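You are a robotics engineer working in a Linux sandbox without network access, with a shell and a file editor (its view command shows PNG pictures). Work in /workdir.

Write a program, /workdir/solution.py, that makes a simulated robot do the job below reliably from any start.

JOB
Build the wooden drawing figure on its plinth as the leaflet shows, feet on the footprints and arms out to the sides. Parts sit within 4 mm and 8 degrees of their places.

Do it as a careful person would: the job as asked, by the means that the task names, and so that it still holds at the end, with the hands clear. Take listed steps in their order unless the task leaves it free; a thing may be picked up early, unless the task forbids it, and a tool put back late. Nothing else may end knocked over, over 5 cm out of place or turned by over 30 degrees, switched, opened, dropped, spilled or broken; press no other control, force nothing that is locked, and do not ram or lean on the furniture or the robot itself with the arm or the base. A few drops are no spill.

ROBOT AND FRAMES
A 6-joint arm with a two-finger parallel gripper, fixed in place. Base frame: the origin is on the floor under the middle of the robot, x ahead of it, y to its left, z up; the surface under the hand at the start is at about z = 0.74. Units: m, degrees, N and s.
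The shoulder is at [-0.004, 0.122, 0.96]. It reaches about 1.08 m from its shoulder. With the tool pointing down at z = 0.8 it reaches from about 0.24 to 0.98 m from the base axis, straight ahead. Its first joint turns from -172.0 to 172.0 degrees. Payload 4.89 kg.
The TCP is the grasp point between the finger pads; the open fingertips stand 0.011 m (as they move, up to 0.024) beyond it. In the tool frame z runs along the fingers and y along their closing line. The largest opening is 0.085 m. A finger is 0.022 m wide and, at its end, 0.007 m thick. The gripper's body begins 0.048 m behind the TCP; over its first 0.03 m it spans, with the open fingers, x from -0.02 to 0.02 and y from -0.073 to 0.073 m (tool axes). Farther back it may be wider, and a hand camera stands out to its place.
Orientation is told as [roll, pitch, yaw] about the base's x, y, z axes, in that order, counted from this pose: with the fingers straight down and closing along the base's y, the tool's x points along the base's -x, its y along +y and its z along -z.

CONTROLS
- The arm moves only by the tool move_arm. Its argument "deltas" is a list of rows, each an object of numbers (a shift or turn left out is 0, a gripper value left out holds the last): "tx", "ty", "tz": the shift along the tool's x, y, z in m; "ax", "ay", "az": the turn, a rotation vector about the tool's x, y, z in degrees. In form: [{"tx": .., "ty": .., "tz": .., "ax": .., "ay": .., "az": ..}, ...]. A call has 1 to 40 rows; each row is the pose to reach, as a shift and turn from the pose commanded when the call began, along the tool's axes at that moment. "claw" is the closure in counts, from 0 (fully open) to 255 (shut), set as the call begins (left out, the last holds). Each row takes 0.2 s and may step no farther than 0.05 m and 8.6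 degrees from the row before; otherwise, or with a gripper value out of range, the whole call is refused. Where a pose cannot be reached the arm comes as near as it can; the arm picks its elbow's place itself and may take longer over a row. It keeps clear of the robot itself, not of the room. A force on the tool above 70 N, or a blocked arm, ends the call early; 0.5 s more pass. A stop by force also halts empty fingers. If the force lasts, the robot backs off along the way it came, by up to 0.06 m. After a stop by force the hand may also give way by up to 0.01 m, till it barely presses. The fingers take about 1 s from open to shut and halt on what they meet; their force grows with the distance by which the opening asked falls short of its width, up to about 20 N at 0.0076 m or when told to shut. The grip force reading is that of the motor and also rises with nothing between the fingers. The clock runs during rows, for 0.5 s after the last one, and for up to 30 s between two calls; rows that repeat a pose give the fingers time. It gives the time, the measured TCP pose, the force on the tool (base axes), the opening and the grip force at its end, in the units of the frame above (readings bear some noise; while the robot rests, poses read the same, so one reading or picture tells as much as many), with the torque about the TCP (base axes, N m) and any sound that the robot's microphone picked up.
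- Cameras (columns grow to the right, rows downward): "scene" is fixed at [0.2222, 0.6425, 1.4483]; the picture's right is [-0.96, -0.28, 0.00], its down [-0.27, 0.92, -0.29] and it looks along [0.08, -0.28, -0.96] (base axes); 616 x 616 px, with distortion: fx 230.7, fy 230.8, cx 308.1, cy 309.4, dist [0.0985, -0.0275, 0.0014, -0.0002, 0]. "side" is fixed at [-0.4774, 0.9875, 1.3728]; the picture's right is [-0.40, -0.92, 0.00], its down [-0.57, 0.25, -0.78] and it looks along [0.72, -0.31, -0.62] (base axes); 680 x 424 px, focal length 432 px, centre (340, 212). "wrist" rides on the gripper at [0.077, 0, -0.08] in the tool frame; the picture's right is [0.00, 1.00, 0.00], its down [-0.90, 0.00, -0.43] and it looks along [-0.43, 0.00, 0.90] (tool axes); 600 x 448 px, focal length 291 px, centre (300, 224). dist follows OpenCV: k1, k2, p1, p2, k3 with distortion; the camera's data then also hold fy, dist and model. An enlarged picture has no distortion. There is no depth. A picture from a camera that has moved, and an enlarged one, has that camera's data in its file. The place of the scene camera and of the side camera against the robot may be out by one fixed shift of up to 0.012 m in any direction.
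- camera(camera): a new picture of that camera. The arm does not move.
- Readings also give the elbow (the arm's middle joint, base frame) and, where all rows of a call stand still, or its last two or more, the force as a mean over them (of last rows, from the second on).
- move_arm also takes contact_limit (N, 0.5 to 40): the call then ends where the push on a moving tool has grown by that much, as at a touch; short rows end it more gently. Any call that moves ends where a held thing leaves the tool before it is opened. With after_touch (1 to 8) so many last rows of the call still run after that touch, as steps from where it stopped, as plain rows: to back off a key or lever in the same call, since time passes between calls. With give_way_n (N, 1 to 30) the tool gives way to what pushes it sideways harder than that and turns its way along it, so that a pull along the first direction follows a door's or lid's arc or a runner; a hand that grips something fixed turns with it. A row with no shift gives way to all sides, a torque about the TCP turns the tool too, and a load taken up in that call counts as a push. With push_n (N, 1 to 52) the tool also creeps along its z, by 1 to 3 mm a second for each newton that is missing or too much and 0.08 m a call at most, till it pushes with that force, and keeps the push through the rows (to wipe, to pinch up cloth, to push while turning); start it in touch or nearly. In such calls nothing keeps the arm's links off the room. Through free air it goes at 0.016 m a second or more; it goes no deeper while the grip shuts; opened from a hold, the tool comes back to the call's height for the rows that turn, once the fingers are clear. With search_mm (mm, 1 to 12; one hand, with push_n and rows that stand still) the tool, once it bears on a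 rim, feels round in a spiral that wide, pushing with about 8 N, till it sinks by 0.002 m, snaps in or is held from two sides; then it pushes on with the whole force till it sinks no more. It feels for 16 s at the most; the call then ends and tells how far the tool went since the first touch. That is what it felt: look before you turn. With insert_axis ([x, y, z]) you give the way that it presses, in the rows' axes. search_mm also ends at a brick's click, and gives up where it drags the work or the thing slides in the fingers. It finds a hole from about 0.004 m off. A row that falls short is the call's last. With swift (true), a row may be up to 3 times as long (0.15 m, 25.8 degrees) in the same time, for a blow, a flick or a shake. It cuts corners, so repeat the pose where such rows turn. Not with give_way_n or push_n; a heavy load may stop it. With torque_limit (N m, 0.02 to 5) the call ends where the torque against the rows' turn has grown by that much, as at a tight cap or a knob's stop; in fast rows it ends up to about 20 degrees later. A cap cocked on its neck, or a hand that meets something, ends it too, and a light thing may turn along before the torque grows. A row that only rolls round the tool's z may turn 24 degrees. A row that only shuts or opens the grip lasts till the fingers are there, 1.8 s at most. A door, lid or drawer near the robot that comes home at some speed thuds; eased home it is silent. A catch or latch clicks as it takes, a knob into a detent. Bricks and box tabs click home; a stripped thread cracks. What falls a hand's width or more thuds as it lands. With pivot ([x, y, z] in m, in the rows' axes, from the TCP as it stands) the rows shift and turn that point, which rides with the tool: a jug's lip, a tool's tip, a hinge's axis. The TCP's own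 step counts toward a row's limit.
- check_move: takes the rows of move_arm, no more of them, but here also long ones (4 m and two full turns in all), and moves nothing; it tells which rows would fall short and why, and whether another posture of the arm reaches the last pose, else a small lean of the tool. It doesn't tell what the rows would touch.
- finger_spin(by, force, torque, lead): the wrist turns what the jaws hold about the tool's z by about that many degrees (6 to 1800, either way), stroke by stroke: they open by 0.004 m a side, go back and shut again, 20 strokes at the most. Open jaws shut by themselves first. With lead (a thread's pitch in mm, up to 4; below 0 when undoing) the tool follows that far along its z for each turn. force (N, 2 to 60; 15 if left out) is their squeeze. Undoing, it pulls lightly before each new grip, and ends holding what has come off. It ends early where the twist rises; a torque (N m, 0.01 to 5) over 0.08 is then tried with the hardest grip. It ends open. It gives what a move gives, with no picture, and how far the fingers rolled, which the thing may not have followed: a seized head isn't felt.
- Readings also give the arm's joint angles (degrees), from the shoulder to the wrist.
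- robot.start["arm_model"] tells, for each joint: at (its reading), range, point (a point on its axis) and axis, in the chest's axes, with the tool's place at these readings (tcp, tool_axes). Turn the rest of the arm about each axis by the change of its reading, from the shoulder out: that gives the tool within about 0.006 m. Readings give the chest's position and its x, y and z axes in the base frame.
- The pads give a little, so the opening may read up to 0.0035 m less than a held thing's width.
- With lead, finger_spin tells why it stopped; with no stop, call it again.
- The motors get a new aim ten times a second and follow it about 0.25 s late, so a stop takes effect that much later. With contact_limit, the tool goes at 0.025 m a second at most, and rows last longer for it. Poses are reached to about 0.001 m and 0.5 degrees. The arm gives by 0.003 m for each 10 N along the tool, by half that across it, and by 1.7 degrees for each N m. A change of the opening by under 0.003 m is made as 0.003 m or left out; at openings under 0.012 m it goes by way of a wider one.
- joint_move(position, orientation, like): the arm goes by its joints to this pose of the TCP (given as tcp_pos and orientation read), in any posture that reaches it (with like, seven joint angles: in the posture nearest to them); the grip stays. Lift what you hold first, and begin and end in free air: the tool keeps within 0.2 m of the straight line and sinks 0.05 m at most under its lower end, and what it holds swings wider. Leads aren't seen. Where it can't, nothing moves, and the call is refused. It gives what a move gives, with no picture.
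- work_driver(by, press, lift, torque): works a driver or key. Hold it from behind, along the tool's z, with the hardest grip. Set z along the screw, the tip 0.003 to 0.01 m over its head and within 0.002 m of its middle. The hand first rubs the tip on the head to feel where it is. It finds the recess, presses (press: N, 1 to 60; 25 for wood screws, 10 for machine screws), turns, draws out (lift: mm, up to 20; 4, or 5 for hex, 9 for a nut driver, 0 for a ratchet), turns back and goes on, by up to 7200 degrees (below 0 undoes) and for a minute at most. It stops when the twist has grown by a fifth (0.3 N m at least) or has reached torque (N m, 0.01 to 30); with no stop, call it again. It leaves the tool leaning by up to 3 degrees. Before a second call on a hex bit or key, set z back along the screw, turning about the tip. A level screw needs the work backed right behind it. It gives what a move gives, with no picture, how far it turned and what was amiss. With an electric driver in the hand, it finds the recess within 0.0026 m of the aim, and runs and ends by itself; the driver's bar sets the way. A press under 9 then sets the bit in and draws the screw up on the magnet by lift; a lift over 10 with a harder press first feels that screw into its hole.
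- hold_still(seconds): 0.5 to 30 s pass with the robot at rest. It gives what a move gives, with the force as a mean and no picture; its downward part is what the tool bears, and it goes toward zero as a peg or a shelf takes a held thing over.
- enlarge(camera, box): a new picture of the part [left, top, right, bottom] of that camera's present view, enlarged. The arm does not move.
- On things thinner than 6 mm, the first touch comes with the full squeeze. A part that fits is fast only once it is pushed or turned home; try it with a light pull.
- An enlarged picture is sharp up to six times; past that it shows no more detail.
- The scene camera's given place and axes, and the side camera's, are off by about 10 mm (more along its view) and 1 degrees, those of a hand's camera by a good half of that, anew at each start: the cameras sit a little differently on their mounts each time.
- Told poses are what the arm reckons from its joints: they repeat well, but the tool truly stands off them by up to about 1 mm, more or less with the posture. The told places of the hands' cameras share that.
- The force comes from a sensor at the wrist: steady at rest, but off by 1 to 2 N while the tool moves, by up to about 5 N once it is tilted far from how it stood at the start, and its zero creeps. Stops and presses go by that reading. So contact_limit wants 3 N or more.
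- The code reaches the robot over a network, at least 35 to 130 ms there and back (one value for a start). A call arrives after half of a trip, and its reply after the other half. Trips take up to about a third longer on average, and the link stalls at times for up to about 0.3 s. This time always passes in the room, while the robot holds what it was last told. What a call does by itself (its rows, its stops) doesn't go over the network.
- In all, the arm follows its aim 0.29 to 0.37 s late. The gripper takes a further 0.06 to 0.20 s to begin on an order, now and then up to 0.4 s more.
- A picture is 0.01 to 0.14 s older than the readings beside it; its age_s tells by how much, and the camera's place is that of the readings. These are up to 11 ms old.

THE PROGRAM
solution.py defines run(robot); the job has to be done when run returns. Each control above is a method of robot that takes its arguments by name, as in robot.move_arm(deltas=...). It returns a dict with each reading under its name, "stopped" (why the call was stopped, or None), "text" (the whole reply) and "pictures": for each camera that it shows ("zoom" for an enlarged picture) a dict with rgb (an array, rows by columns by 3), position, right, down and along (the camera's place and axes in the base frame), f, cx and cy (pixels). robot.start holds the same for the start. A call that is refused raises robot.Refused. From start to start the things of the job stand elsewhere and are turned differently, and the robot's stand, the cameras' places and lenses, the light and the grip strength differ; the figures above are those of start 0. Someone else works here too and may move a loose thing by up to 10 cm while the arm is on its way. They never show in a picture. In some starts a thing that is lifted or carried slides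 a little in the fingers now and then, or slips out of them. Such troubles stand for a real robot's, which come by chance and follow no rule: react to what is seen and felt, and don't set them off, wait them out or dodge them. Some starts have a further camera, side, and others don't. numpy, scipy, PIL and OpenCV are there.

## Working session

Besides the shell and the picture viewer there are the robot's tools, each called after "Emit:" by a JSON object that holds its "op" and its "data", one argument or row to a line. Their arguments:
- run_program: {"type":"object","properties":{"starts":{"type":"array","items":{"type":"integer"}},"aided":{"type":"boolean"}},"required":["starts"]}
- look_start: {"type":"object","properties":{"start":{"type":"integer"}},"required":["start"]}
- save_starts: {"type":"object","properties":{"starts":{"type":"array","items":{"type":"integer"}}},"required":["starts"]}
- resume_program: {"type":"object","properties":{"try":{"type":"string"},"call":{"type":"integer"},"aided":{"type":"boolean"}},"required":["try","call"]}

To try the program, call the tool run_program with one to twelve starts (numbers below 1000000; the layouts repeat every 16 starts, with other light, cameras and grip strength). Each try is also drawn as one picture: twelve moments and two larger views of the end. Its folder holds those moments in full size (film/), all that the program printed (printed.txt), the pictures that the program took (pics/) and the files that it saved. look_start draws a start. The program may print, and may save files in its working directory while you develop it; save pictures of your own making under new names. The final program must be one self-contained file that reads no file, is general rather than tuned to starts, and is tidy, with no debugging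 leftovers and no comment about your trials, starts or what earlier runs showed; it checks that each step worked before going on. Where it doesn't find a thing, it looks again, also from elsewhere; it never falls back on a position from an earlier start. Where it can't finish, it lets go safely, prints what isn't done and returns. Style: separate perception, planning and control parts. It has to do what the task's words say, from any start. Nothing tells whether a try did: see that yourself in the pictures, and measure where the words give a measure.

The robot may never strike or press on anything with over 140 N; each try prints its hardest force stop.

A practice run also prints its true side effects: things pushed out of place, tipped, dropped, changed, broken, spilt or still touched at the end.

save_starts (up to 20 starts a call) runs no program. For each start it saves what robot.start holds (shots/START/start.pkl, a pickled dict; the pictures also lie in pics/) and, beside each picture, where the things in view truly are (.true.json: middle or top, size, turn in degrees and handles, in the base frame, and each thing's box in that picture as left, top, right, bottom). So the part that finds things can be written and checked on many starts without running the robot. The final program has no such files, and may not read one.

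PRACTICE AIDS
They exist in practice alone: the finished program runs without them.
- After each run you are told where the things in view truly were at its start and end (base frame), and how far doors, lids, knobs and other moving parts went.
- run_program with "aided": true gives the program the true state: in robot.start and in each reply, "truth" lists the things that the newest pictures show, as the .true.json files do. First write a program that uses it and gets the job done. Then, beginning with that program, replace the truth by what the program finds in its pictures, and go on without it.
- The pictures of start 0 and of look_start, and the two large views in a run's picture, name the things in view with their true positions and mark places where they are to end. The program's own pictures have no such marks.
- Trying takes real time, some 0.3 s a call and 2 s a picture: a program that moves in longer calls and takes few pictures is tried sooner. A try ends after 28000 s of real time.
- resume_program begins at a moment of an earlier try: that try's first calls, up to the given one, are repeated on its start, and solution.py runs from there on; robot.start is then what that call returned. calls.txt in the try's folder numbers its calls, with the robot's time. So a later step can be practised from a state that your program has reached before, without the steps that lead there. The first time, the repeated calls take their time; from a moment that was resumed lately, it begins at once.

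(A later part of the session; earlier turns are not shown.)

```bash
cd /workdir && wc -l src/*.py exp4.py exp6.py && cat build.sh && cat src/a_geometry.py src/b_shapes.py
```

```text
   85 src/a_geometry.py
  186 src/b_shapes.py
  290 src/c_vision.py
  178 src/e_kinematics.py
  157 src/f_grasps.py
  104 src/g_arm.py
  113 exp4.py
   11 exp6.py
 1124 total
#!/bin/bash
cd /workdir; cat src/*.py "$@" > solution.py; python3 -c "import solution"
"""Builds the wooden drawing figure on its plinth, in the order of the leaflet."""
import functools
import itertools
from dataclasses import dataclass, field

import cv2
import numpy as np
from scipy import ndimage
from scipy.optimize import linear_sum_assignment
from scipy.spatial import ConvexHull, cKDTree
from scipy.spatial.transform import Rotation

# ======================================================================================
# Geometry. Lengths are metres, poses are 4 x 4 matrices.
# ======================================================================================

MM = 0.001
DEG = np.pi / 180
X, Y, Z = np.eye(3)
TOOL_DOWN = np.diag([-1.0, 1.0, -1.0])


def unit(v):
    return np.asarray(v, float) / (np.linalg.norm(v) + 1e-12)


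def turn(rotvec):
    return cv2.Rodrigues(np.asarray(rotvec, float))[0]


def turn_vector(rotation):
    return Rotation.from_matrix(rotation).as_rotvec()


def pose_of(position=(0, 0, 0), rotation=np.eye(3)):
    pose = np.eye(4)
    pose[:3, :3], pose[:3, 3] = rotation, position
    return pose


def inverse(pose):
    return pose_of(-pose[:3, :3].T @ pose[:3, 3], pose[:3, :3].T)


def apply(pose, points):
    return np.asarray(points) @ pose[:3, :3].T + pose[:3, 3]


def shifted(pose, offset):
    return pose_of(pose[:3, 3] + offset, pose[:3, :3])


def yaw_of(pose):
    return np.arctan2(pose[1, 0], pose[0, 0])


def wrap(angle):
    return (angle + np.pi) % (2 * np.pi) - np.pi


def heading(angle):
    return np.array([np.cos(angle), np.sin(angle), 0.0])


def angle_between(a, b):
    return np.arccos(np.clip(unit(a) @ unit(b), -1, 1))


def swing(a, b):
    """The smallest rotation that takes direction a to direction b."""
    axis = np.cross(a, b)
    if np.linalg.norm(axis) < 1e-9:
        axis = np.cross(a, X if abs(a[0]) < 0.9 else Y)
    return turn(unit(axis) * angle_between(a, b))


def gap(a, b):
    """Distance and angle between two poses."""
    return np.linalg.norm(a[:3, 3] - b[:3, 3]), np.linalg.norm(turn_vector(a[:3, :3].T @ b[:3, :3]))


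class Trouble(Exception):
    """A step that did not work."""


# ======================================================================================
# The kit. Each shape is a union of convex pieces, given in mm. Its origin is the middle
# of its underside at the socket, z is up, and +y points to the figure's back.
# ======================================================================================

PEG_LENGTH = 10.2 * MM
PEG_RADIUS = 3.0 * MM


def loft(sections, x=0.0, y=0.0, sides=40):
    """Points of stacked ellipses (z, half width[, half depth])."""
    a = np.arange(sides) * 2 * np.pi / sides
    return np.concatenate([np.c_[x + s[1] * np.cos(a), y + s[-1] * np.sin(a), np.full(sides, s[0])]
                           for s in sections])


def ball(centre, radius, bottom, top, x=0.0):
    a = np.linspace(*np.arcsin(np.clip((np.array([bottom, top]) - centre) / radius, -1, 1)), 8)
    return loft(list(zip(centre + radius * np.sin(a), radius * np.cos(a))), x)


def peg(z, x=0.0, y=0.0):
    return loft([(z, 2.95), (z + 8.9, 2.95), (z + 10.1, 1.8)], x, y, 20)


def slab(width, length, corner, heights, x=0.0, y=0.0):
    a = np.linspace(0, np.pi / 2, 6)
    return np.array([(x + sx * (width / 2 - corner + corner * np.cos(t)),
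                      y + sy * (length / 2 - corner + corner * np.sin(t)), z)
                     for sx in (-1, 1) for sy in (-1, 1) for t in a for z in heights])


class Piece:
    """A convex solid, with the look that it has against its surroundings."""

    def __init__(self, points, look="wood"):
        hull = ConvexHull(np.asarray(points, float) * MM)
        self.points = hull.points[hull.vertices]
        self.faces = hull.points[hull.simplices]
        self.planes = np.unique(hull.equations.round(5), axis=0)
        self.look = look

    def depth(self, points):
        """How far points lie inside; negative outside."""
        return -(points @ self.planes[:, :3].T + self.planes[:, 3]).max(1)

    def hides(self, eye, points, margin):
        """Whether the piece, grown by the margin, stands between the eye and each point."""
        near = self.planes[:, :3] @ eye + self.planes[:, 3] - margin
        far = points @ self.planes[:, :3].T + self.planes[:, 3] - margin
        share = near / (near - far + 1e-12)
        enter = np.where(near > 0, np.where(far < 0, share, 2.0), 0.0).max(1)
        leave = np.where((near <= 0) & (far > 0), share, 1.0).min(1)
        return enter < leave


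class Shape:
    def __init__(self, name, pieces, symmetry=1, pegs=()):
        self.name = name
        self.pieces = [piece if isinstance(piece, Piece) else Piece(piece) for piece in pieces]
        self.points = np.concatenate([piece.points for piece in self.pieces])
        self.symmetry = symmetry  # equal looks per turn about z; 0 for a round part
        self.pegs = np.array(pegs, float).reshape(-1, 3) * MM

    @functools.lru_cache(maxsize=None)
    def skin(self, spacing):
        """Points all over the surface."""
        faces = np.concatenate([piece.faces for piece in self.pieces])
        count = int(np.linalg.norm(faces - np.roll(faces, 1, 1), axis=2).max() / spacing) + 2
        shares = np.array([(i, j, count - i - j) for i in range(count + 1) for j in range(count + 1 - i)]) / count
        points = (shares @ faces).reshape(-1, 3)
        cells = np.round(points / spacing).astype(np.int64) @ (1, 1 << 12, 1 << 24)
        return points[np.unique(cells, return_index=True)[1]]


FOOT = Shape("foot", [
    [(s * w, y, z) for w, y in ((6.3, 11.0), (8.5, 5.5), (10.45, -20.3), (6.5, -31.1))
     for s in (-1, 1) for z in (0, 13.6)],
    ball(18.0, 7.45, 13.4, 23.2), peg(23.2)], pegs=[(0, 0, 23.2)])
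SHIN = Shape("shin", [
    loft([(0, 6.55), (36.1, 9.15), (50.1, 7.85)]), ball(54.3, 8.4, 50, 60.2), peg(60.2)],
    symmetry=0, pegs=[(0, 0, 60.0)])
THIGH = Shape("thigh", [
    loft([(0, 8.15), (20.7, 10.35), (42.2, 12.0), (56.0, 10.15)]), ball(60.6, 10.4, 55.9, 68.0), peg(68.0)],
    symmetry=0, pegs=[(0, 0, 67.9)])
PELVIS = Shape("pelvis", [
    loft([(0, 26.15, 15.6), (12.5, 27.0, 16.3), (23.5, 24.1, 14.55), (30.9, 16.95, 10.15)]),
    ball(35.7, 11.4, 30.8, 43.8), peg(43.8)], symmetry=2, pegs=[(0, 0, 43.8)])
CHEST = Shape("chest", [
    loft([(0, 14.9, 10.1), (13.6, 18.55, 12.75), (31.0, 23.5, 16.0), (46.4, 24.45, 16.6), (55.9, 19.9, 13.4)]),
    ball(62.5, 7.35, 55.8, 67.6), peg(67.6), slab(87.4, 15.7, 4.8, (30.8, 37.3)), peg(37.3, -36), peg(37.3, 36)],
    symmetry=2, pegs=[(0, 0, 67.5), (-36, 0, 37.2), (36, 0, 37.2)])
HEAD = Shape("head", [
    loft([(0, 5.6), (4.2, 9.3), (12, 12.65), (21.8, 14.65), (31.6, 13.3), (38.8, 9.0), (40, 3.0)])], symmetry=0)
UPPER_ARM = Shape("upper arm", [
    ball(8.8, 9.75, 0, 18.4), loft([(6, 5.9), (18, 8.05), (32, 7.85), (45, 6.25)])[:, ::-1] + (0, 0, 8.8),
    ball(7.8, 8.4, 0, 15.6, 51), peg(15.6, 51)], pegs=[(51, 0, 15.6)])
FOREARM = Shape("forearm", [
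    loft([(0, 6.75), (13.1, 7.9), (46.2, 5.3)]),
    loft([(46.1, 4.7, 2.5), (52.7, 7.75, 4.4), (60.5, 7.95, 4.45), (68.5, 5.05, 2.8), (70.3, 2.1, 1.3)])], symmetry=2)
PLINTH = Shape("plinth", [
    Piece(loft([(0, 60.0), (0.5, 61.3), (1.8, 61.8), (17.5, 61.8), (19.3, 61.1), (20, 59.3)], sides=72), "dark"),
    Piece(slab(22.2, 47.3, 7.3, (20.5, 20.7), -15, -3.4), "light"),
    Piece(slab(22.2, 47.3, 7.3, (20.5, 20.7), 15, -3.4), "light"),
    peg(20.7, -15, 8.15), peg(20.7, 15, 8.15)], pegs=[(-15, 8.15, 20), (15, 8.15, 20)])


@dataclass(eq=False)
class Thing:
    shape: Shape
    pose: np.ndarray

    @property
    def points(self):
        return apply(self.pose, self.shape.points)


@dataclass(eq=False)
class Step:
    """A place in the figure: a part that goes down onto pegs (step, number of its peg)."""
    name: str
    shape: Shape
    pegs: list = field(default_factory=list)
    yaw: float = 0.0
    thing: Thing = None

    @property
    def parents(self):
        return [parent for parent, _ in self.pegs]

    def drawn(self, plinth):
        """The part's pose as the leaflet draws it."""
        if not self.pegs:
            return plinth
        seats = [apply(parent.drawn(plinth), parent.shape.pegs[number]) for parent, number in self.pegs]
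        return pose_of(np.mean(seats, 0), turn(Z * (yaw_of(plinth) + self.yaw)))

    def seat(self, plinth):
        """The part's pose on the pegs as they stand now."""
        seats = [apply(parent.thing.pose, parent.shape.pegs[number]) for parent, number in self.pegs]
        up = np.mean([parent.thing.pose[:3, 2] for parent in self.parents], 0)
        yaw = yaw_of(plinth) + self.yaw if len(seats) == 1 else np.arctan2(*(seats[1] - seats[0])[1::-1])
        return pose_of(np.mean(seats, 0), swing(Z, up) @ turn(Z * yaw))


def leaflet_steps():
    sides = ("right", "left")
    plinth = Step("plinth", PLINTH)
    feet = [Step(f"{side} foot", FOOT, [(plinth, k)]) for k, side in enumerate(sides)]
    shins = [Step(f"{side} shin", SHIN, [(foot, 0)]) for foot, side in zip(feet, sides)]
    thighs = [Step(f"{side} thigh", THIGH, [(shin, 0)]) for shin, side in zip(shins, sides)]
    pelvis = Step("pelvis", PELVIS, [(thigh, 0) for thigh in thighs])
    chest = Step("chest", CHEST, [(pelvis, 0)])
    head = Step("head", HEAD, [(chest, 0)])
    arms = [Step(f"{side} upper arm", UPPER_ARM, [(chest, k + 1)], np.pi * (1 - k)) for k, side in enumerate(sides)]
    forearms = [Step(f"{side} forearm", FOREARM, [(arm, 0)]) for arm, side in zip(arms, sides)]
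    return [plinth, *feet, *shins, *thighs, pelvis, chest, head, *arms, *forearms]


# The hand, as boxes in the tool frame: (half width, inner y, outer y, back z, front z), mirrored in y.

CAMERA_ON_TOOL = pose_of((0.077, 0, -0.08), Rotation.from_matrix(
    np.array([[0, 1, 0], [-0.9033, 0, -0.429], [-0.429, 0, 0.9033]]).T).as_matrix())
WIDEST = 0.085


def fingertips(opening):
    """How far the fingertips stand beyond the TCP."""
    return 0.023 - 0.012 * (max(opening - 0.015, 0) / 0.07) ** 2


def finger_boxes(opening):
    side, tip = opening / 2, fingertips(opening)
    return np.array([(0.011, side, side + 0.007, tip - 0.038, tip),
                     (0.0135, side + 0.005, side + 0.014, tip - 0.045, tip - 0.014),
                     (0.016, side + 0.003, side + 0.024, -0.048, tip - 0.034),
                     (0.02, side + 0.003, min(side + 0.045, 0.068), -0.048, tip - 0.048),
                     (0.02, -0.001, min(side + 0.055, 0.073), -0.08, -0.048)])


@functools.lru_cache(maxsize=None)
def hand_shape(opening):
    return Shape("hand", [[(x, side * y, z) for x in (-half, half) for y in (inner, outer) for z in (back, front)]
                          for half, inner, outer, back, front in finger_boxes(opening) / MM for side in (-1, 1)])
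```

```bash
cd /workdir && cat src/c_vision.py
```

```text
# ======================================================================================
# Perception, part 1: pictures, and shapes fitted to their outlines
# ======================================================================================

class View:
    """A wrist picture. mount is the camera's true seat against its told one; screens are the hand and its load."""

    def __init__(self, picture, tool, mount, screens=()):
        self.rgb = picture.get("rgb")
        self.tool, self.mount, self.screens = tool, mount, list(screens)
        self.focal = picture["f"]
        self.centre = np.array([picture["cx"], picture["cy"]]) - 0.5
        self.size = np.array(self.rgb.shape[1::-1])
        self.white = np.zeros(3)
        self.blurred = {}

    @property
    def pose(self):
        return self.tool @ CAMERA_ON_TOOL @ self.mount

    def local(self, points):
        pose = self.pose
        return (np.asarray(points) - pose[:3, 3]) @ pose[:3, :3]

    def project(self, points):
        local = self.local(points)
        return local[..., :2] / np.maximum(local[..., 2:], 0.01) * self.focal + self.centre

    def contains(self, pixels, margin=0):
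        return np.all((pixels >= margin) & (pixels <= self.size - 1 - margin), axis=-1)

    def pixel_size(self, point):
        return max(self.local(point)[2], 0.02) / self.focal

    def rays(self, pixels):
        flat = (np.asarray(pixels, float) - self.centre) / self.focal
        return np.concatenate([flat, np.ones_like(flat[..., :1])], -1) @ self.pose[:3, :3].T

    def tones(self, blur):
        """Lightness, yellowness and redness as logarithms, so that shade changes only the first."""
        blur = round(2 * blur) / 2
        if blur not in self.blurred:
            smooth = cv2.GaussianBlur(self.rgb.astype(np.float32), (0, 0), max(blur, 0.7))
            red, green, blue = np.moveaxis(np.log(smooth + 8) - self.white.astype(np.float32), 2, 0)
            self.blurred[blur] = np.dstack([(red + green + blue) / 3, green - blue, red - green])
        return self.blurred[blur]

    def sample(self, image, pixels):
        return cv2.remap(image, pixels.astype(np.float32), None, cv2.INTER_LINEAR, borderMode=cv2.BORDER_REPLICATE)

    def silhouette(self, things):
        mask = np.zeros(self.rgb.shape[:2], np.uint8)
        for thing in things:
            for piece in thing.shape.pieces:
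                corners = np.round(self.project(apply(thing.pose, piece.points)) * 8).astype(np.int32)
                cv2.fillConvexPoly(mask, cv2.convexHull(corners), 1, shift=3)
        return mask


def woodness(tones):
    return np.clip((tones[..., 1] - 0.08) / 0.17, 0, 1)


def edge_strength(inner, outer, look):
    """From 0 to 1: how much a change of tone looks like the outline of a piece."""
    change = inner - outer
    if look == "wood":
        size = np.sqrt(change[..., 0] ** 2 + 6 * change[..., 1] ** 2 + 3 * change[..., 2] ** 2)
    else:
        size = np.maximum(change[..., 0] * (1 if look == "light" else -1), 0)
    return size / (size + 0.12)


def plausibility(inner, look):
    return 0.1 + 0.9 * woodness(inner) if look == "wood" else 1.0


def rim(view, corners, spacing):
    """Evenly spaced points on a convex piece's outline, with their outward normals in the picture."""
    pixels = view.project(corners)
    order = cv2.convexHull(pixels.astype(np.float32), returnPoints=False).ravel()
    corners, pixels = corners[order], pixels[order]
    sides = np.roll(pixels, -1, 0) - pixels
    lengths = np.linalg.norm(sides, axis=1) + 1e-9
    normals = sides[:, ::-1] * (1, -1) / lengths[:, None]
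    normals *= np.sign(np.sum(normals * (pixels - pixels.mean(0))))
    ends = np.r_[0, np.cumsum(lengths)]
    along = np.arange(0.5 * spacing, ends[-1], max(spacing, ends[-1] / 1500))
    side = np.searchsorted(ends, along) - 1
    share = ((along - ends[side]) / lengths[side])[:, None]
    return (1 - share) * corners[side] + share * np.roll(corners, -1, 0)[side], normals[side]


def unhidden(view, points, thing, margin, but=None):
    """Which points the thing leaves in sight."""
    free = np.ones(len(points), bool)
    pixels, back = view.project(points), inverse(thing.pose)
    eye, slack = apply(back, view.pose[:3, 3]), max(margin, 0) * view.focal / 0.04
    for piece in thing.shape.pieces:
        corners = view.project(apply(thing.pose, piece.points))
        near = free & np.all((pixels > corners.min(0) - slack) & (pixels < corners.max(0) + slack), 1)
        if piece is not but and near.any():
            free[near] = ~piece.hides(eye, apply(back, points[near]), margin)
    return free


def outline(view, thing, others, spacing):
    """The thing's visible outline: points, picture normals and the looks of their pieces."""
    found = []
    for piece in thing.shape.pieces:
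        points, normals = rim(view, apply(thing.pose, piece.points), spacing)
        keep = view.contains(view.project(points), 5)
        keep[keep] = unhidden(view, points[keep], thing, -0.1 * MM, piece)
        found.append((points[keep], normals[keep], np.full(keep.sum(), piece.look, object)))
    points, normals, looks = (np.concatenate(column) for column in zip(*found))
    keep = np.ones(len(points), bool)
    for other, margin in [(o, 1.2 * MM) for o in view.screens] + [(o, -0.1 * MM) for o in others]:
        if other is not thing and keep.any():
            keep[keep] = unhidden(view, points[keep], other, margin)
    return points[keep], normals[keep], looks[keep]


def find_edges(view, pixels, normals, looks, reach):
    """Edges along each normal within reach (pixels): their offsets and their weights."""
    stride = max(1.0, reach / 10)
    steps = np.arange(-int(reach / stride) - 5, int(reach / stride) + 3) * stride
    lines = pixels[:, None] + normals[:, None] * steps[:, None]
    across = normals[:, None, ::-1] * (-1.5, 1.5) * stride
    tones = sum(view.sample(view.tones(0.6 * stride), lines + k * across) for k in (-1, 0, 1)) / 3
    strength, likely = np.zeros((2, len(pixels), len(steps) - 4))
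    for look in set(looks):
        these = tones[looks == look]
        strength[looks == look] = edge_strength(these[:, 2:-2], these[:, 4:], look)
        likely[looks == look] = plausibility(these[:, :-4], look)
    before, here, after = strength[:, :-2], strength[:, 1:-1], strength[:, 2:]
    shift = np.clip(0.5 * (after - before) / (2 * here - before - after + 1e-9), -0.5, 0.5)
    weights = np.where((here > before) & (here >= after), np.maximum(here - 0.15, 0) / 0.85, 0)
    return steps[4:-2] + shift * stride, weights * likely[:, 1:-1]


def motion_rows(points, direction, frame):
    """How a small shift and turn of the frame moves each point along its direction."""
    axes = frame[:3, :3]
    return np.c_[direction @ axes, np.cross(points - frame[:3, 3], direction) @ axes]


def picture_slopes(view, points, normals):
    """The directions in which a point's motion shows along a picture normal, in metres at the point."""
    local = view.local(points)
    return np.c_[normals, -np.sum(normals * local[:, :2], 1) / local[:, 2]] @ view.pose[:3, :3].T


class Body:
    """A thing whose pose is sought. It may shift and turn in its frame by about spread, and rides on its parent."""

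    def __init__(self, thing, spread, frame=None, parent=None):
        self.start, self.parent = thing.pose, parent
        self.thing = Thing(thing.shape, thing.pose)
        self.frame = pose_of(thing.pose[:3, 3]) if frame is None else frame
        self.spread = np.maximum(np.asarray(spread, float), 1e-6)
        self.state = np.zeros(6)
        self.support, self.length, self.doubt = 0.0, 0.0, self.spread

    @property
    def carried(self):
        return np.eye(4) if self.parent is None else self.parent.motion

    @property
    def motion(self):
        return self.carried @ self.frame @ pose_of(self.state[:3], turn(self.state[3:])) @ inverse(self.frame)

    @property
    def pose(self):
        return self.motion @ self.start

    @property
    def frame_now(self):
        return self.carried @ self.frame @ pose_of(self.state[:3])


class Fitter:
    """Fits bodies to pictures: a random search for the rough pose, then least squares on the edges."""

    def __init__(self, views, bodies, others=()):
        self.views, self.bodies = views, bodies
        self.things = [body.thing for body in bodies] + list(others)
        self.random = np.random.default_rng(0)

    def outlines(self, body, spacing):
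        for each in self.bodies:
            each.thing.pose = each.pose
        for view in self.views:
            scale = view.pixel_size(body.thing.pose[:3, 3])
            points, normals, looks = outline(view, body.thing, self.things, max(2.0, spacing / scale))
            if len(points):
                yield view, scale, points, normals, looks, max(2.0 * scale, spacing)

    def sweep(self, body, share, grain):
        """Tries many poses round the present one and keeps the one whose outline meets most edges."""
        tries = np.r_[[np.zeros(6)], self.random.normal(size=(500, 6)) * body.spread * share]
        score = -0.5 * np.sum(((body.state + tries) / body.spread) ** 2, 1)
        for view, scale, points, normals, looks, _ in self.outlines(body, 2.5 * MM):
            flows = [motion_rows(points, picture_slopes(view, points, np.tile(axis, (len(points), 1))),
                                 body.frame_now) * (view.focal / view.local(points)[:, 2:]) for axis in np.eye(2)]
            pixels = view.project(points) + np.stack([tries @ flow.T for flow in flows], -1)
            span = max(1.0, grain / scale)
            inner, outer = (view.sample(view.tones(0.6 * span), pixels + k * span * normals) for k in (-1, 1))
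            for look in set(looks):
                these = looks == look
                score += 3 * np.sum(edge_strength(inner[:, these], outer[:, these], look)
                                    * plausibility(inner[:, these], look), 1)
        body.state = body.state + tries[score.argmax()]

    def measure(self, reach, with_mount):
        """For all outline points: motion rows, edge offsets (m), edge weights, owner, length and pixel size."""
        found = []
        for index, body in enumerate(self.bodies):
            for view, scale, points, normals, looks, spacing in self.outlines(body, 0.7 * MM):
                offsets, weights = find_edges(view, view.project(points), normals, looks, max(3, reach / scale))
                best = np.argsort(-weights, 1)[:, :4]
                slopes = picture_slopes(view, points, normals)
                rows = np.zeros((len(points), len(self.bodies) + 1, 6))
                link = body
                while link is not None:
                    rows[:, self.bodies.index(link)] = motion_rows(points, slopes, link.frame_now)
                    link = link.parent
                rows[:, -1] = -motion_rows(points, slopes, view.pose) * with_mount
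                sizes = view.local(points)[:, 2] / view.focal
                found.append((rows.reshape(len(points), -1), np.take_along_axis(offsets, best, 1) * sizes[:, None],
                              np.take_along_axis(weights, best, 1), np.full(len(points), index),
                              np.full(len(points), spacing), sizes))
        return [np.concatenate(column) for column in zip(*found)]

    def refine(self, reach, mount_state=None):
        """One round of least squares, in which each outline point draws toward the edges near it."""
        found = self.measure(reach, mount_state is not None)
        if not found:
            return np.zeros(6)
        rows, offsets, weights, owner, lengths, sizes = found
        state = np.concatenate([body.state for body in self.bodies] + [np.zeros(6) if mount_state is None
                                                                        else mount_state])
        prior = 1 / np.concatenate([body.spread for body in self.bodies] + [[0.006] * 3 + [0.012] * 3]) ** 2
        finest = np.maximum(0.15 * MM, 0.6 * sizes)
        step = np.zeros(len(state))
        for width in np.geomspace(0.5 * reach, 0.2 * reach, 8):
            width = np.maximum(width, finest)
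            pull = weights * np.exp(-0.5 * ((offsets - (rows @ step)[:, None]) / width[:, None]) ** 2)
            total = pull.sum(1)
            aim = np.sum(pull * offsets, 1) / (total + 1e-9)
            trust = total / (total + 0.15) * lengths / (6 * MM) / np.maximum(0.5 * width, 1.5 * finest) ** 2
            normal = rows.T @ (trust[:, None] * rows) + np.diag(prior)
            step = np.linalg.solve(normal, rows.T @ (trust * aim) - prior * state)
        close = np.abs(offsets - (rows @ step)[:, None]) < np.maximum(0.3 * MM, sizes)[:, None]
        met = np.clip(np.max(weights * close, 1) / 0.25, 0, 1)
        doubt = np.sqrt(np.diag(np.linalg.inv(normal)))
        for index, body in enumerate(self.bodies):
            body.state = body.state + step[6 * index:6 * index + 6]
            body.doubt = doubt[6 * index:6 * index + 6]
            body.length = np.sum((lengths * met)[owner == index])
            body.support = body.length / max(np.sum(lengths[owner == index]), 1e-6)
        return step[-6:]

    def run(self):
        for body in self.bodies:
            lever = np.linalg.norm(apply(body.start, body.thing.shape.points) - body.frame[:3, 3], axis=1).max()
            size = max(body.spread[:3].max(), 0.6 * lever * body.spread[3:].max())
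            share = 1.0
            while share * size > 0.9 * MM:
                self.sweep(body, share, np.clip(0.4 * share * size, 0.6 * MM, 2.5 * MM))
                share *= 0.5
        for reach in (2.0, 1.2, 0.8):
            self.refine(reach * MM)
        return self.bodies


def fit(views, thing, spread, frame=None, others=()):
    return Fitter(views, [Body(thing, spread, frame)], [other for other in others if other is not thing]).run()[0]


def calibrate(views, plinth):
    """Finds the wrist camera's true seat and the plinth's pose from several views of the plinth."""
    body = Body(plinth, [0.02, 0.02, 0.01, 0, 0, 0.3])
    fitter, state = Fitter(views, [body]), np.zeros(6)
    for reach in (14, 12, 9, 6, 4, 2, 1.2, 0.8):
        for view in views:
            view.mount = pose_of(state[:3], turn(state[3:]))
        state = state + fitter.refine(reach * MM, state)
    return pose_of(state[:3], turn(state[3:])), body
```

```bash
cd /workdir && cat src/e_kinematics.py src/f_grasps.py
```

```text
# ======================================================================================
# Planning, part 1: what the arm reaches, the room that it takes up, and its ways
# ======================================================================================

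class Kinematics:
    """The arm in its elbow-up posture, with lengths from the robot's own model."""

    def __init__(self, start):
        model = start["arm_model"]
        chest = pose_of(start["chest position"], np.array(start["chest axes"]).T)
        points = apply(chest, np.array(model["point"]))
        tcp = apply(chest, np.array(model["tcp"]))
        tool_z = chest[:3, :3] @ model["tool_axes"][2]
        lateral = chest[:3, :3] @ model["axis"][1]
        self.base = points[0]
        self.offsets = (points[[1, 3, 5]] - self.base) @ lateral
        flat = points - np.outer((points - self.base) @ lateral, lateral)
        self.upper, self.fore = np.linalg.norm(flat[3] - flat[1]), np.linalg.norm(flat[4] - flat[3])
        self.hand = (tcp - points[5]) @ tool_z
        self.wrist = np.linalg.norm(tcp - self.hand * tool_z - points[5])
        limits = np.array(model["range"])[[0, 1, 3, 4, 5, 6]] + np.outer([5, 5, 12, 8, 30, 8], (1, -1))
        limits[4, 0] = 30
        self.limits = np.radians(limits)

    def solve(self, tool):
        """Joint angles for a tool pose, or None if there are none."""
        z = tool[:3, 2]
        out = tool[:3, 3] - self.hand * z - self.base
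        radius = np.hypot(out[0], out[1])
        if radius < self.offsets[2] + 0.05:
            return None
        pan = np.arctan2(out[1], out[0]) - np.arcsin(self.offsets[2] / radius)
        radial, lateral = heading(pan), heading(pan + np.pi / 2)
        rise = np.arctan2(z @ radial, -z[2])
        axis = np.cos(rise) * radial + np.sin(rise) * Z
        r, h = out @ radial - self.wrist * np.cos(rise), out[2] - self.wrist * np.sin(rise)
        bend = (r * r + h * h - self.upper ** 2 - self.fore ** 2) / (2 * self.upper * self.fore)
        if abs(bend) > 1:
            return None
        bend = np.arccos(bend)
        lift = np.arctan2(r, h) - np.arctan2(self.fore * np.sin(bend), self.upper + self.fore * np.cos(bend))
        return np.array([pan, lift, bend, lift + bend + rise, np.arccos(z @ lateral),
                         np.arctan2(tool[:3, 1] @ axis, -tool[:3, 0] @ axis)])

    def reaches(self, tool):
        joints = self.solve(tool)
        return joints is not None and np.all((joints > self.limits[:, 0]) & (joints < self.limits[:, 1]))

    def forward(self, joints):
        """The tool's pose, and the links as capsules (end, end, radius)."""
        pan, lift, bend, pitch, lean, roll = joints
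        radial, lateral = heading(pan), heading(pan + np.pi / 2)
        rise = pitch - lift - bend
        axis, down = np.cos(rise) * radial + np.sin(rise) * Z, np.sin(rise) * radial - np.cos(rise) * Z
        z = np.cos(lean) * lateral + np.sin(lean) * down
        other = np.cos(lean) * down - np.sin(lean) * lateral
        x, y = -np.cos(roll) * axis - np.sin(roll) * other, np.sin(roll) * axis - np.cos(roll) * other
        elbow = self.base + self.upper * (np.sin(lift) * radial + np.cos(lift) * Z)
        inner = elbow + self.fore * (np.sin(lift + bend) * radial + np.cos(lift + bend) * Z) + self.offsets[1] * lateral
        wrist = inner + (self.offsets[2] - self.offsets[1]) * lateral
        crossing = wrist + self.wrist * axis
        tool = pose_of(crossing + self.hand * z, np.c_[x, y, z])
        return tool, [(self.base + self.offsets[0] * lateral, elbow + self.offsets[0] * lateral, 0.065),
                      (elbow + self.offsets[1] * lateral, inner, 0.055),
                      (inner - 0.025 * lateral, wrist + 0.01 * lateral, 0.048),
                      (wrist - 0.025 * axis, crossing, 0.048),
                      (crossing - 0.025 * z, tool[:3, 3] - 0.12 * z, 0.044),
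                      (*apply(tool, [(0.082, -0.012, -0.09), (0.082, 0.012, -0.09)]), 0.028),
                      (*apply(tool, [(0.03, 0, -0.11), (0.075, 0, -0.105)]), 0.022)]

    def nearest_reached(self, tool):
        """The pose drawn back toward the robot until it is in reach."""
        inward = unit((self.base - tool[:3, 3]) * (1, 1, 0))
        return next((pose for pose in (shifted(tool, inward * k * 0.02) for k in range(16)) if self.reaches(pose)), None)


class Space:
    """The table and what stands on it, as points that the arm has to keep clear of."""
    ROOMY = 0.025
    TIGHT = 0.003
    LINK_MARGIN = 0.008

    def __init__(self, kinematics, table, fixed, things):
        self.kinematics, self.table = kinematics, table
        self.points = np.concatenate([fixed] + [apply(thing.pose, thing.shape.skin(4 * MM)) for thing in things])
        self.points = self.points[np.argsort(-self.points[:, 2])]
        self.depths = -self.points[:, 2]

    def above(self, height):
        return self.points[:np.searchsorted(self.depths, -height)]

    def posture_clearance(self, joints, opening, load=None):
        """The least distance from the arm, the hand and its load to anything, up to a little more than ROOMY."""
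        tool, links = self.kinematics.forward(joints)
        least = 1.5 * self.ROOMY
        for start, end, radius in links:
            bottom = min(start[2], end[2]) - radius - self.LINK_MARGIN
            least = min(least, bottom - self.table)
            out, along = self.above(bottom - least) - start, end - start
            if len(out):
                out -= np.clip(out @ along / (along @ along), 0, 1)[:, None] * along
                least = min(least, np.sqrt(np.einsum("ij,ij->i", out, out).min()) - radius - self.LINK_MARGIN)
        bottom = np.min(hand_shape(round(opening, 3)).points @ tool[2, :3]) + tool[2, 3]
        least = min(least, bottom - self.table + MM, box_clearance(apply(inverse(tool), self.above(bottom - least)),
                                                                   finger_boxes(opening)))
        if load is not None:
            pose, corners = tool @ load.pose, load.shape.points
            bottom = np.min(corners @ pose[2, :3]) + pose[2, 3]
            local = apply(inverse(pose), self.above(bottom - least))
            outside = np.maximum(corners.min(0) - local, local - corners.max(0)).max(1)
            least = min(least, bottom - self.table, outside.min(initial=1.0))
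        return least

    def clearance(self, tool, opening, load=None):
        if not self.kinematics.reaches(tool):
            return -1.0
        return self.posture_clearance(self.kinematics.solve(tool), opening, load)

    def stretch(self, start, end):
        """Postures about a centimetre apart on the way between two tool poses."""
        first, last = self.kinematics.solve(start), self.kinematics.solve(end)
        count = int(np.abs(last - first) @ (90, 90, 60, 36, 36, 34) * 0.6 + np.abs(last[5] - first[5]) * 14) + 2
        return np.linspace(first, last, count + 1)[1:]

    def route(self, start, goal, opening, load=None):
        """Tool poses along the lowest way that keeps clear of everything."""
        if self.kinematics.solve(start) is None or not self.kinematics.reaches(goal):
            raise Trouble("out of reach")
        ends = min(self.posture_clearance(self.kinematics.solve(pose), opening, load) for pose in (start, goal))
        best, best_score = None, -np.inf
        for vias in self.detours(start, goal):
            stops, postures, score = [start, *vias, goal], [], 1.0
            for index in range(len(stops) - 1):
                stretch = self.stretch(stops[index], stops[index + 1])
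                sideways = np.linalg.norm((stops[index] - stops[index + 1])[:2, 3]) + 0.1 * gap(*stops[index:index + 2])[1]
                wanted = np.clip(0.15 * sideways, 2 * self.TIGHT, self.ROOMY)
                if index in (0, len(stops) - 2) and sideways < 0.12:
                    wanted = min(wanted, ends - MM)
                for joints in stretch:
                    least = self.posture_clearance(joints, opening, load)
                    if least < wanted:
                        score = min(score, least / max(wanted, MM) if least > min(self.TIGHT, ends - MM) else -np.inf)
                    if score <= best_score:
                        break
                postures += list(stretch)
                if score <= best_score:
                    break
            if score > best_score:
                best, best_score = postures, score
            if best_score >= 1:
                break
        if best is None:
            raise Trouble("no clear way")
        return [self.kinematics.forward(joints)[0] for joints in best[:-1]] + [goal]

    def detours(self, start, goal):
        yield []
        for height in min(start[2, 3], goal[2, 3]) + np.array([0.03, 0.06, 0.1, 0.15, 0.2, 0.26, 0.32, 0.4]):
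            raised = [self.kinematics.nearest_reached(shifted(pose, Z * max(height - pose[2, 3], 0)))
                      for pose in (start, goal)]
            if raised[0] is None or raised[1] is None:
                continue
            yield raised
            middle = self.kinematics.forward(np.mean([self.kinematics.solve(pose) for pose in raised], 0))[0]
            for pull in (0.12, 0.24):
                drawn_in = shifted(middle, unit((self.kinematics.base - middle[:3, 3]) * (1, 1, 0)) * pull)
                if self.kinematics.reaches(drawn_in):
                    yield [raised[0], drawn_in, raised[1]]


def box_clearance(local, boxes):
    """The least distance from points in the tool frame to the hand's boxes."""
    local = np.c_[np.abs(local[:, :2]), local[:, 2]]
    x, y, z = local[(local[:, 0] < 0.06) & (local[:, 1] < 0.115)].T[:, :, None]
    half, inner, outer, back, front = boxes.T
    return np.max([x - half, inner - y, y - outer, back - z, z - front], 0).min(initial=1.0)


# ======================================================================================
# Planning, part 2: grasps, and moves from one pose of a part to another
# ======================================================================================

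@dataclass
class Grip:
    """Where pads can pinch a part (mm): round a point, along an axis or, without one, any way across z."""
    point: tuple
    width: float
    axis: np.ndarray = None
    depth: float = 4.0  # how far the fingertips should pass the point
    exact: bool = False  # whether it holds the part truly enough to set it on a peg


GRIPS = {
    FOOT: [Grip((0, -10, 11), 42.1, Y, 8, True), Grip((0, -20, 11), 20.9, X, 8), Grip((0, 0, 29), 5.9)],
    SHIN: [Grip((0, 0, 36), 18.3, None, 7, True)],
    THIGH: [Grip((0, 0, 42), 24.0, None, 9, True)],
    PELVIS: [Grip((0, 0, 12.5), 32.6, Y, 8, True), Grip((0, 0, 12.5), 54.0, X, 8), Grip((0, 0, 36.5), 22.8)],
    CHEST: [Grip((0, 0, 46.2), 33.2, Y, 18, True), Grip((0, 0, 62.5), 14.7), Grip((0, 0, 24), 44.0, X)],
    HEAD: [Grip((0, 0, 22), 29.3, None, 10, True)],
    UPPER_ARM: [Grip((25, 0, 8.8), 16.1, Y, 6.3, True), Grip((24.8, 0, 8.3), 69.2, X, 5.5), Grip((0, 0, 8.8), 19.5)],
    FOREARM: [Grip((0, 0, 56.5), 9.0, Y, 8, True), Grip((0, 0, 13), 15.8, None, 7), Grip((0, 0, 56.5), 15.8, X, 8)],
}
LEANS = np.array([0, 10, -10, 20, -20, 30, -30, 38, -38, 45, -45, 52, -52, 58, -58]) * DEG
STAND_OFF = 0.05
LIFT = 0.03


@dataclass(eq=False)
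class Grasp:
    tool: np.ndarray  # in the part's frame
    width: float
    cost: float

    @property
    def opening(self):
        return min(self.width + 0.013, WIDEST)


@dataclass
class Move:
    thing: Thing
    grasp: Grasp
    goal: np.ndarray
    cost: float


def backed_off(tool, distance=STAND_OFF):
    return tool @ pose_of((0, 0, -distance))


def closing_lines(grip, down):
    """The grip's closing lines that lie about level, in the part's frame."""
    if grip.axis is not None:
        return [grip.axis, -grip.axis] if abs(grip.axis @ down) < 0.45 else []
    if abs(down[2]) > 0.95:
        return [heading(angle) for angle in np.arange(0, 360, 15) * DEG]
    return [unit(np.cross(Z, down)), unit(np.cross(down, Z))]


def fits_hand(shape, grasp):
    """Whether the pads meet the part at the grip, and nothing else of the hand meets it."""
    local = apply(inverse(grasp.tool), shape.skin(1.5 * MM))
    between = (np.abs(local[:, 0]) < 0.012) & (local[:, 2] < fingertips(grasp.width) + MM)
    return (np.abs(local[between, 1]).max() < grasp.width / 2 + 0.7 * MM
            and box_clearance(local, finger_boxes(grasp.width)[1:]) > 2 * MM)


def grasps_of(thing, floor, exact):
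    """Ways to hold a thing that keep the fingertips above the floor that it stands on."""
    down = -thing.pose[2, :3]
    for grip in GRIPS[thing.shape]:
        if exact and not grip.exact:
            continue
        width = grip.width * MM
        corners = hand_shape(round(width, 3)).points
        for y, lean in itertools.product(closing_lines(grip, down), LEANS[:7] if exact else LEANS):
            z = turn(y * lean) @ unit(down - (down @ y) * y)
            axes = np.c_[np.cross(y, z), y, z]
            for depth, aside in ((grip.depth, 0), (5, 0), (4.5, 4), (4, 7)):
                tcp = np.array(grip.point) * MM + axes @ (np.sign(lean) * aside * MM, 0, depth * MM - fingertips(width))
                grasp = Grasp(pose_of(tcp, axes), width,
                              abs(lean) / (20 * DEG) + 0.1 * aside + 0.5 * (depth < grip.depth) + (not grip.exact))
                if apply(thing.pose @ grasp.tool, corners)[:, 2].min() > floor + 2.2 * MM and fits_hand(thing.shape, grasp):
                    yield grasp
                    break


def working_cost(space, tool, grasp):
    """How awkward it is to come to this tool pose along the fingers and to leave it upward; inf if impossible."""
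    poses = (tool, backed_off(tool), shifted(tool, Z * LIFT), backed_off(tool, STAND_OFF / 2))
    if not all(space.kinematics.reaches(pose) for pose in poses):
        return np.inf
    cost = angle_between(tool[:3, 2], -Z) / (40 * DEG)
    for pose in poses:
        least = space.clearance(pose, grasp.opening)
        if least < space.TIGHT:
            return np.inf
        cost += 0.4 * max(1 - least / 0.012, 0)
    joints = space.kinematics.solve(poses[1])
    return cost + 2 * max(1 - joints[2] / (35 * DEG), 0) + 2 * max(abs(joints[5]) / (150 * DEG) - 1, 0)


def picks_of(space, thing, exact):
    floor = max(space.table, thing.points[:, 2].min())
    costs = [(grasp.cost + working_cost(space, thing.pose @ grasp.tool, grasp), grasp)
             for grasp in grasps_of(thing, floor, exact)]
    return sorted((pick for pick in costs if pick[0] < np.inf), key=lambda pick: pick[0])


def alike(shape, pose):
    """The poses in which a part looks the same."""
    count = shape.symmetry or 24
    return [pose @ pose_of(rotation=turn(Z * 2 * np.pi * k / count)) for k in range(count)]


def best_move(space, thing, picks, goals, extra=lambda goal, tool: 0.0):
    """The cheapest way to take the thing to one of the goals in one grasp, or None."""
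    best = Move(thing, None, None, np.inf)
    for pick_cost, grasp in picks:
        for goal in goals:
            tool = goal @ grasp.tool
            cost = pick_cost + extra(goal, tool)
            if cost < best.cost and tool[2, 2] < -0.45:
                cost += working_cost(space, tool, grasp)
                if cost < best.cost:
                    best = Move(thing, grasp, goal, cost)
    return best if best.grasp else None


def fitting_move(space, thing, seat, plinth):
    """The best way to take an upright part straight to its seat, with the camera on the figure's near side."""
    if thing.pose[2, 2] < 0.98:
        return None
    outward = np.sign((seat[:3, 3] - plinth[:3, 3]) @ plinth[:3, 0] // 0.005 * 2 + 1) * plinth[:3, 0]
    sided = abs((seat[:3, 3] - plinth[:3, 3]) @ plinth[:3, 0]) > 0.008

    def extra(goal, tool):
        facing = tool[:3, 0] @ outward
        return 0.4 * (1 - (facing if sided else abs(facing)))

    return best_move(space, thing, picks_of(space, thing, True), alike(thing.shape, seat), extra)


def viewpoints(space, hover, opening, load=None, count=2):
    """Tool poses round a hovering one from which the camera sees what is under the hand from different sides."""
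    chosen = []
    for side in (1, -1, 0)[:count]:
        offsets = [(x, side * y, z) for z in (0, -0.02, -0.045) for x, y in
                   ((-0.045, 0.04), (-0.02, 0.045), (0, 0.045), (-0.06, 0.015), (0, 0.025), (0.02, 0.03), (0, 0))]
        poses = (hover @ pose_of(offset) for offset in offsets)
        chosen += itertools.islice((pose for pose in poses if space.clearance(pose, opening, load) > 0.01
                                    and all(gap(pose, other)[0] > 0.03 for other in chosen)), 1)
    return chosen if len(chosen) > 1 else chosen + [hover]
```

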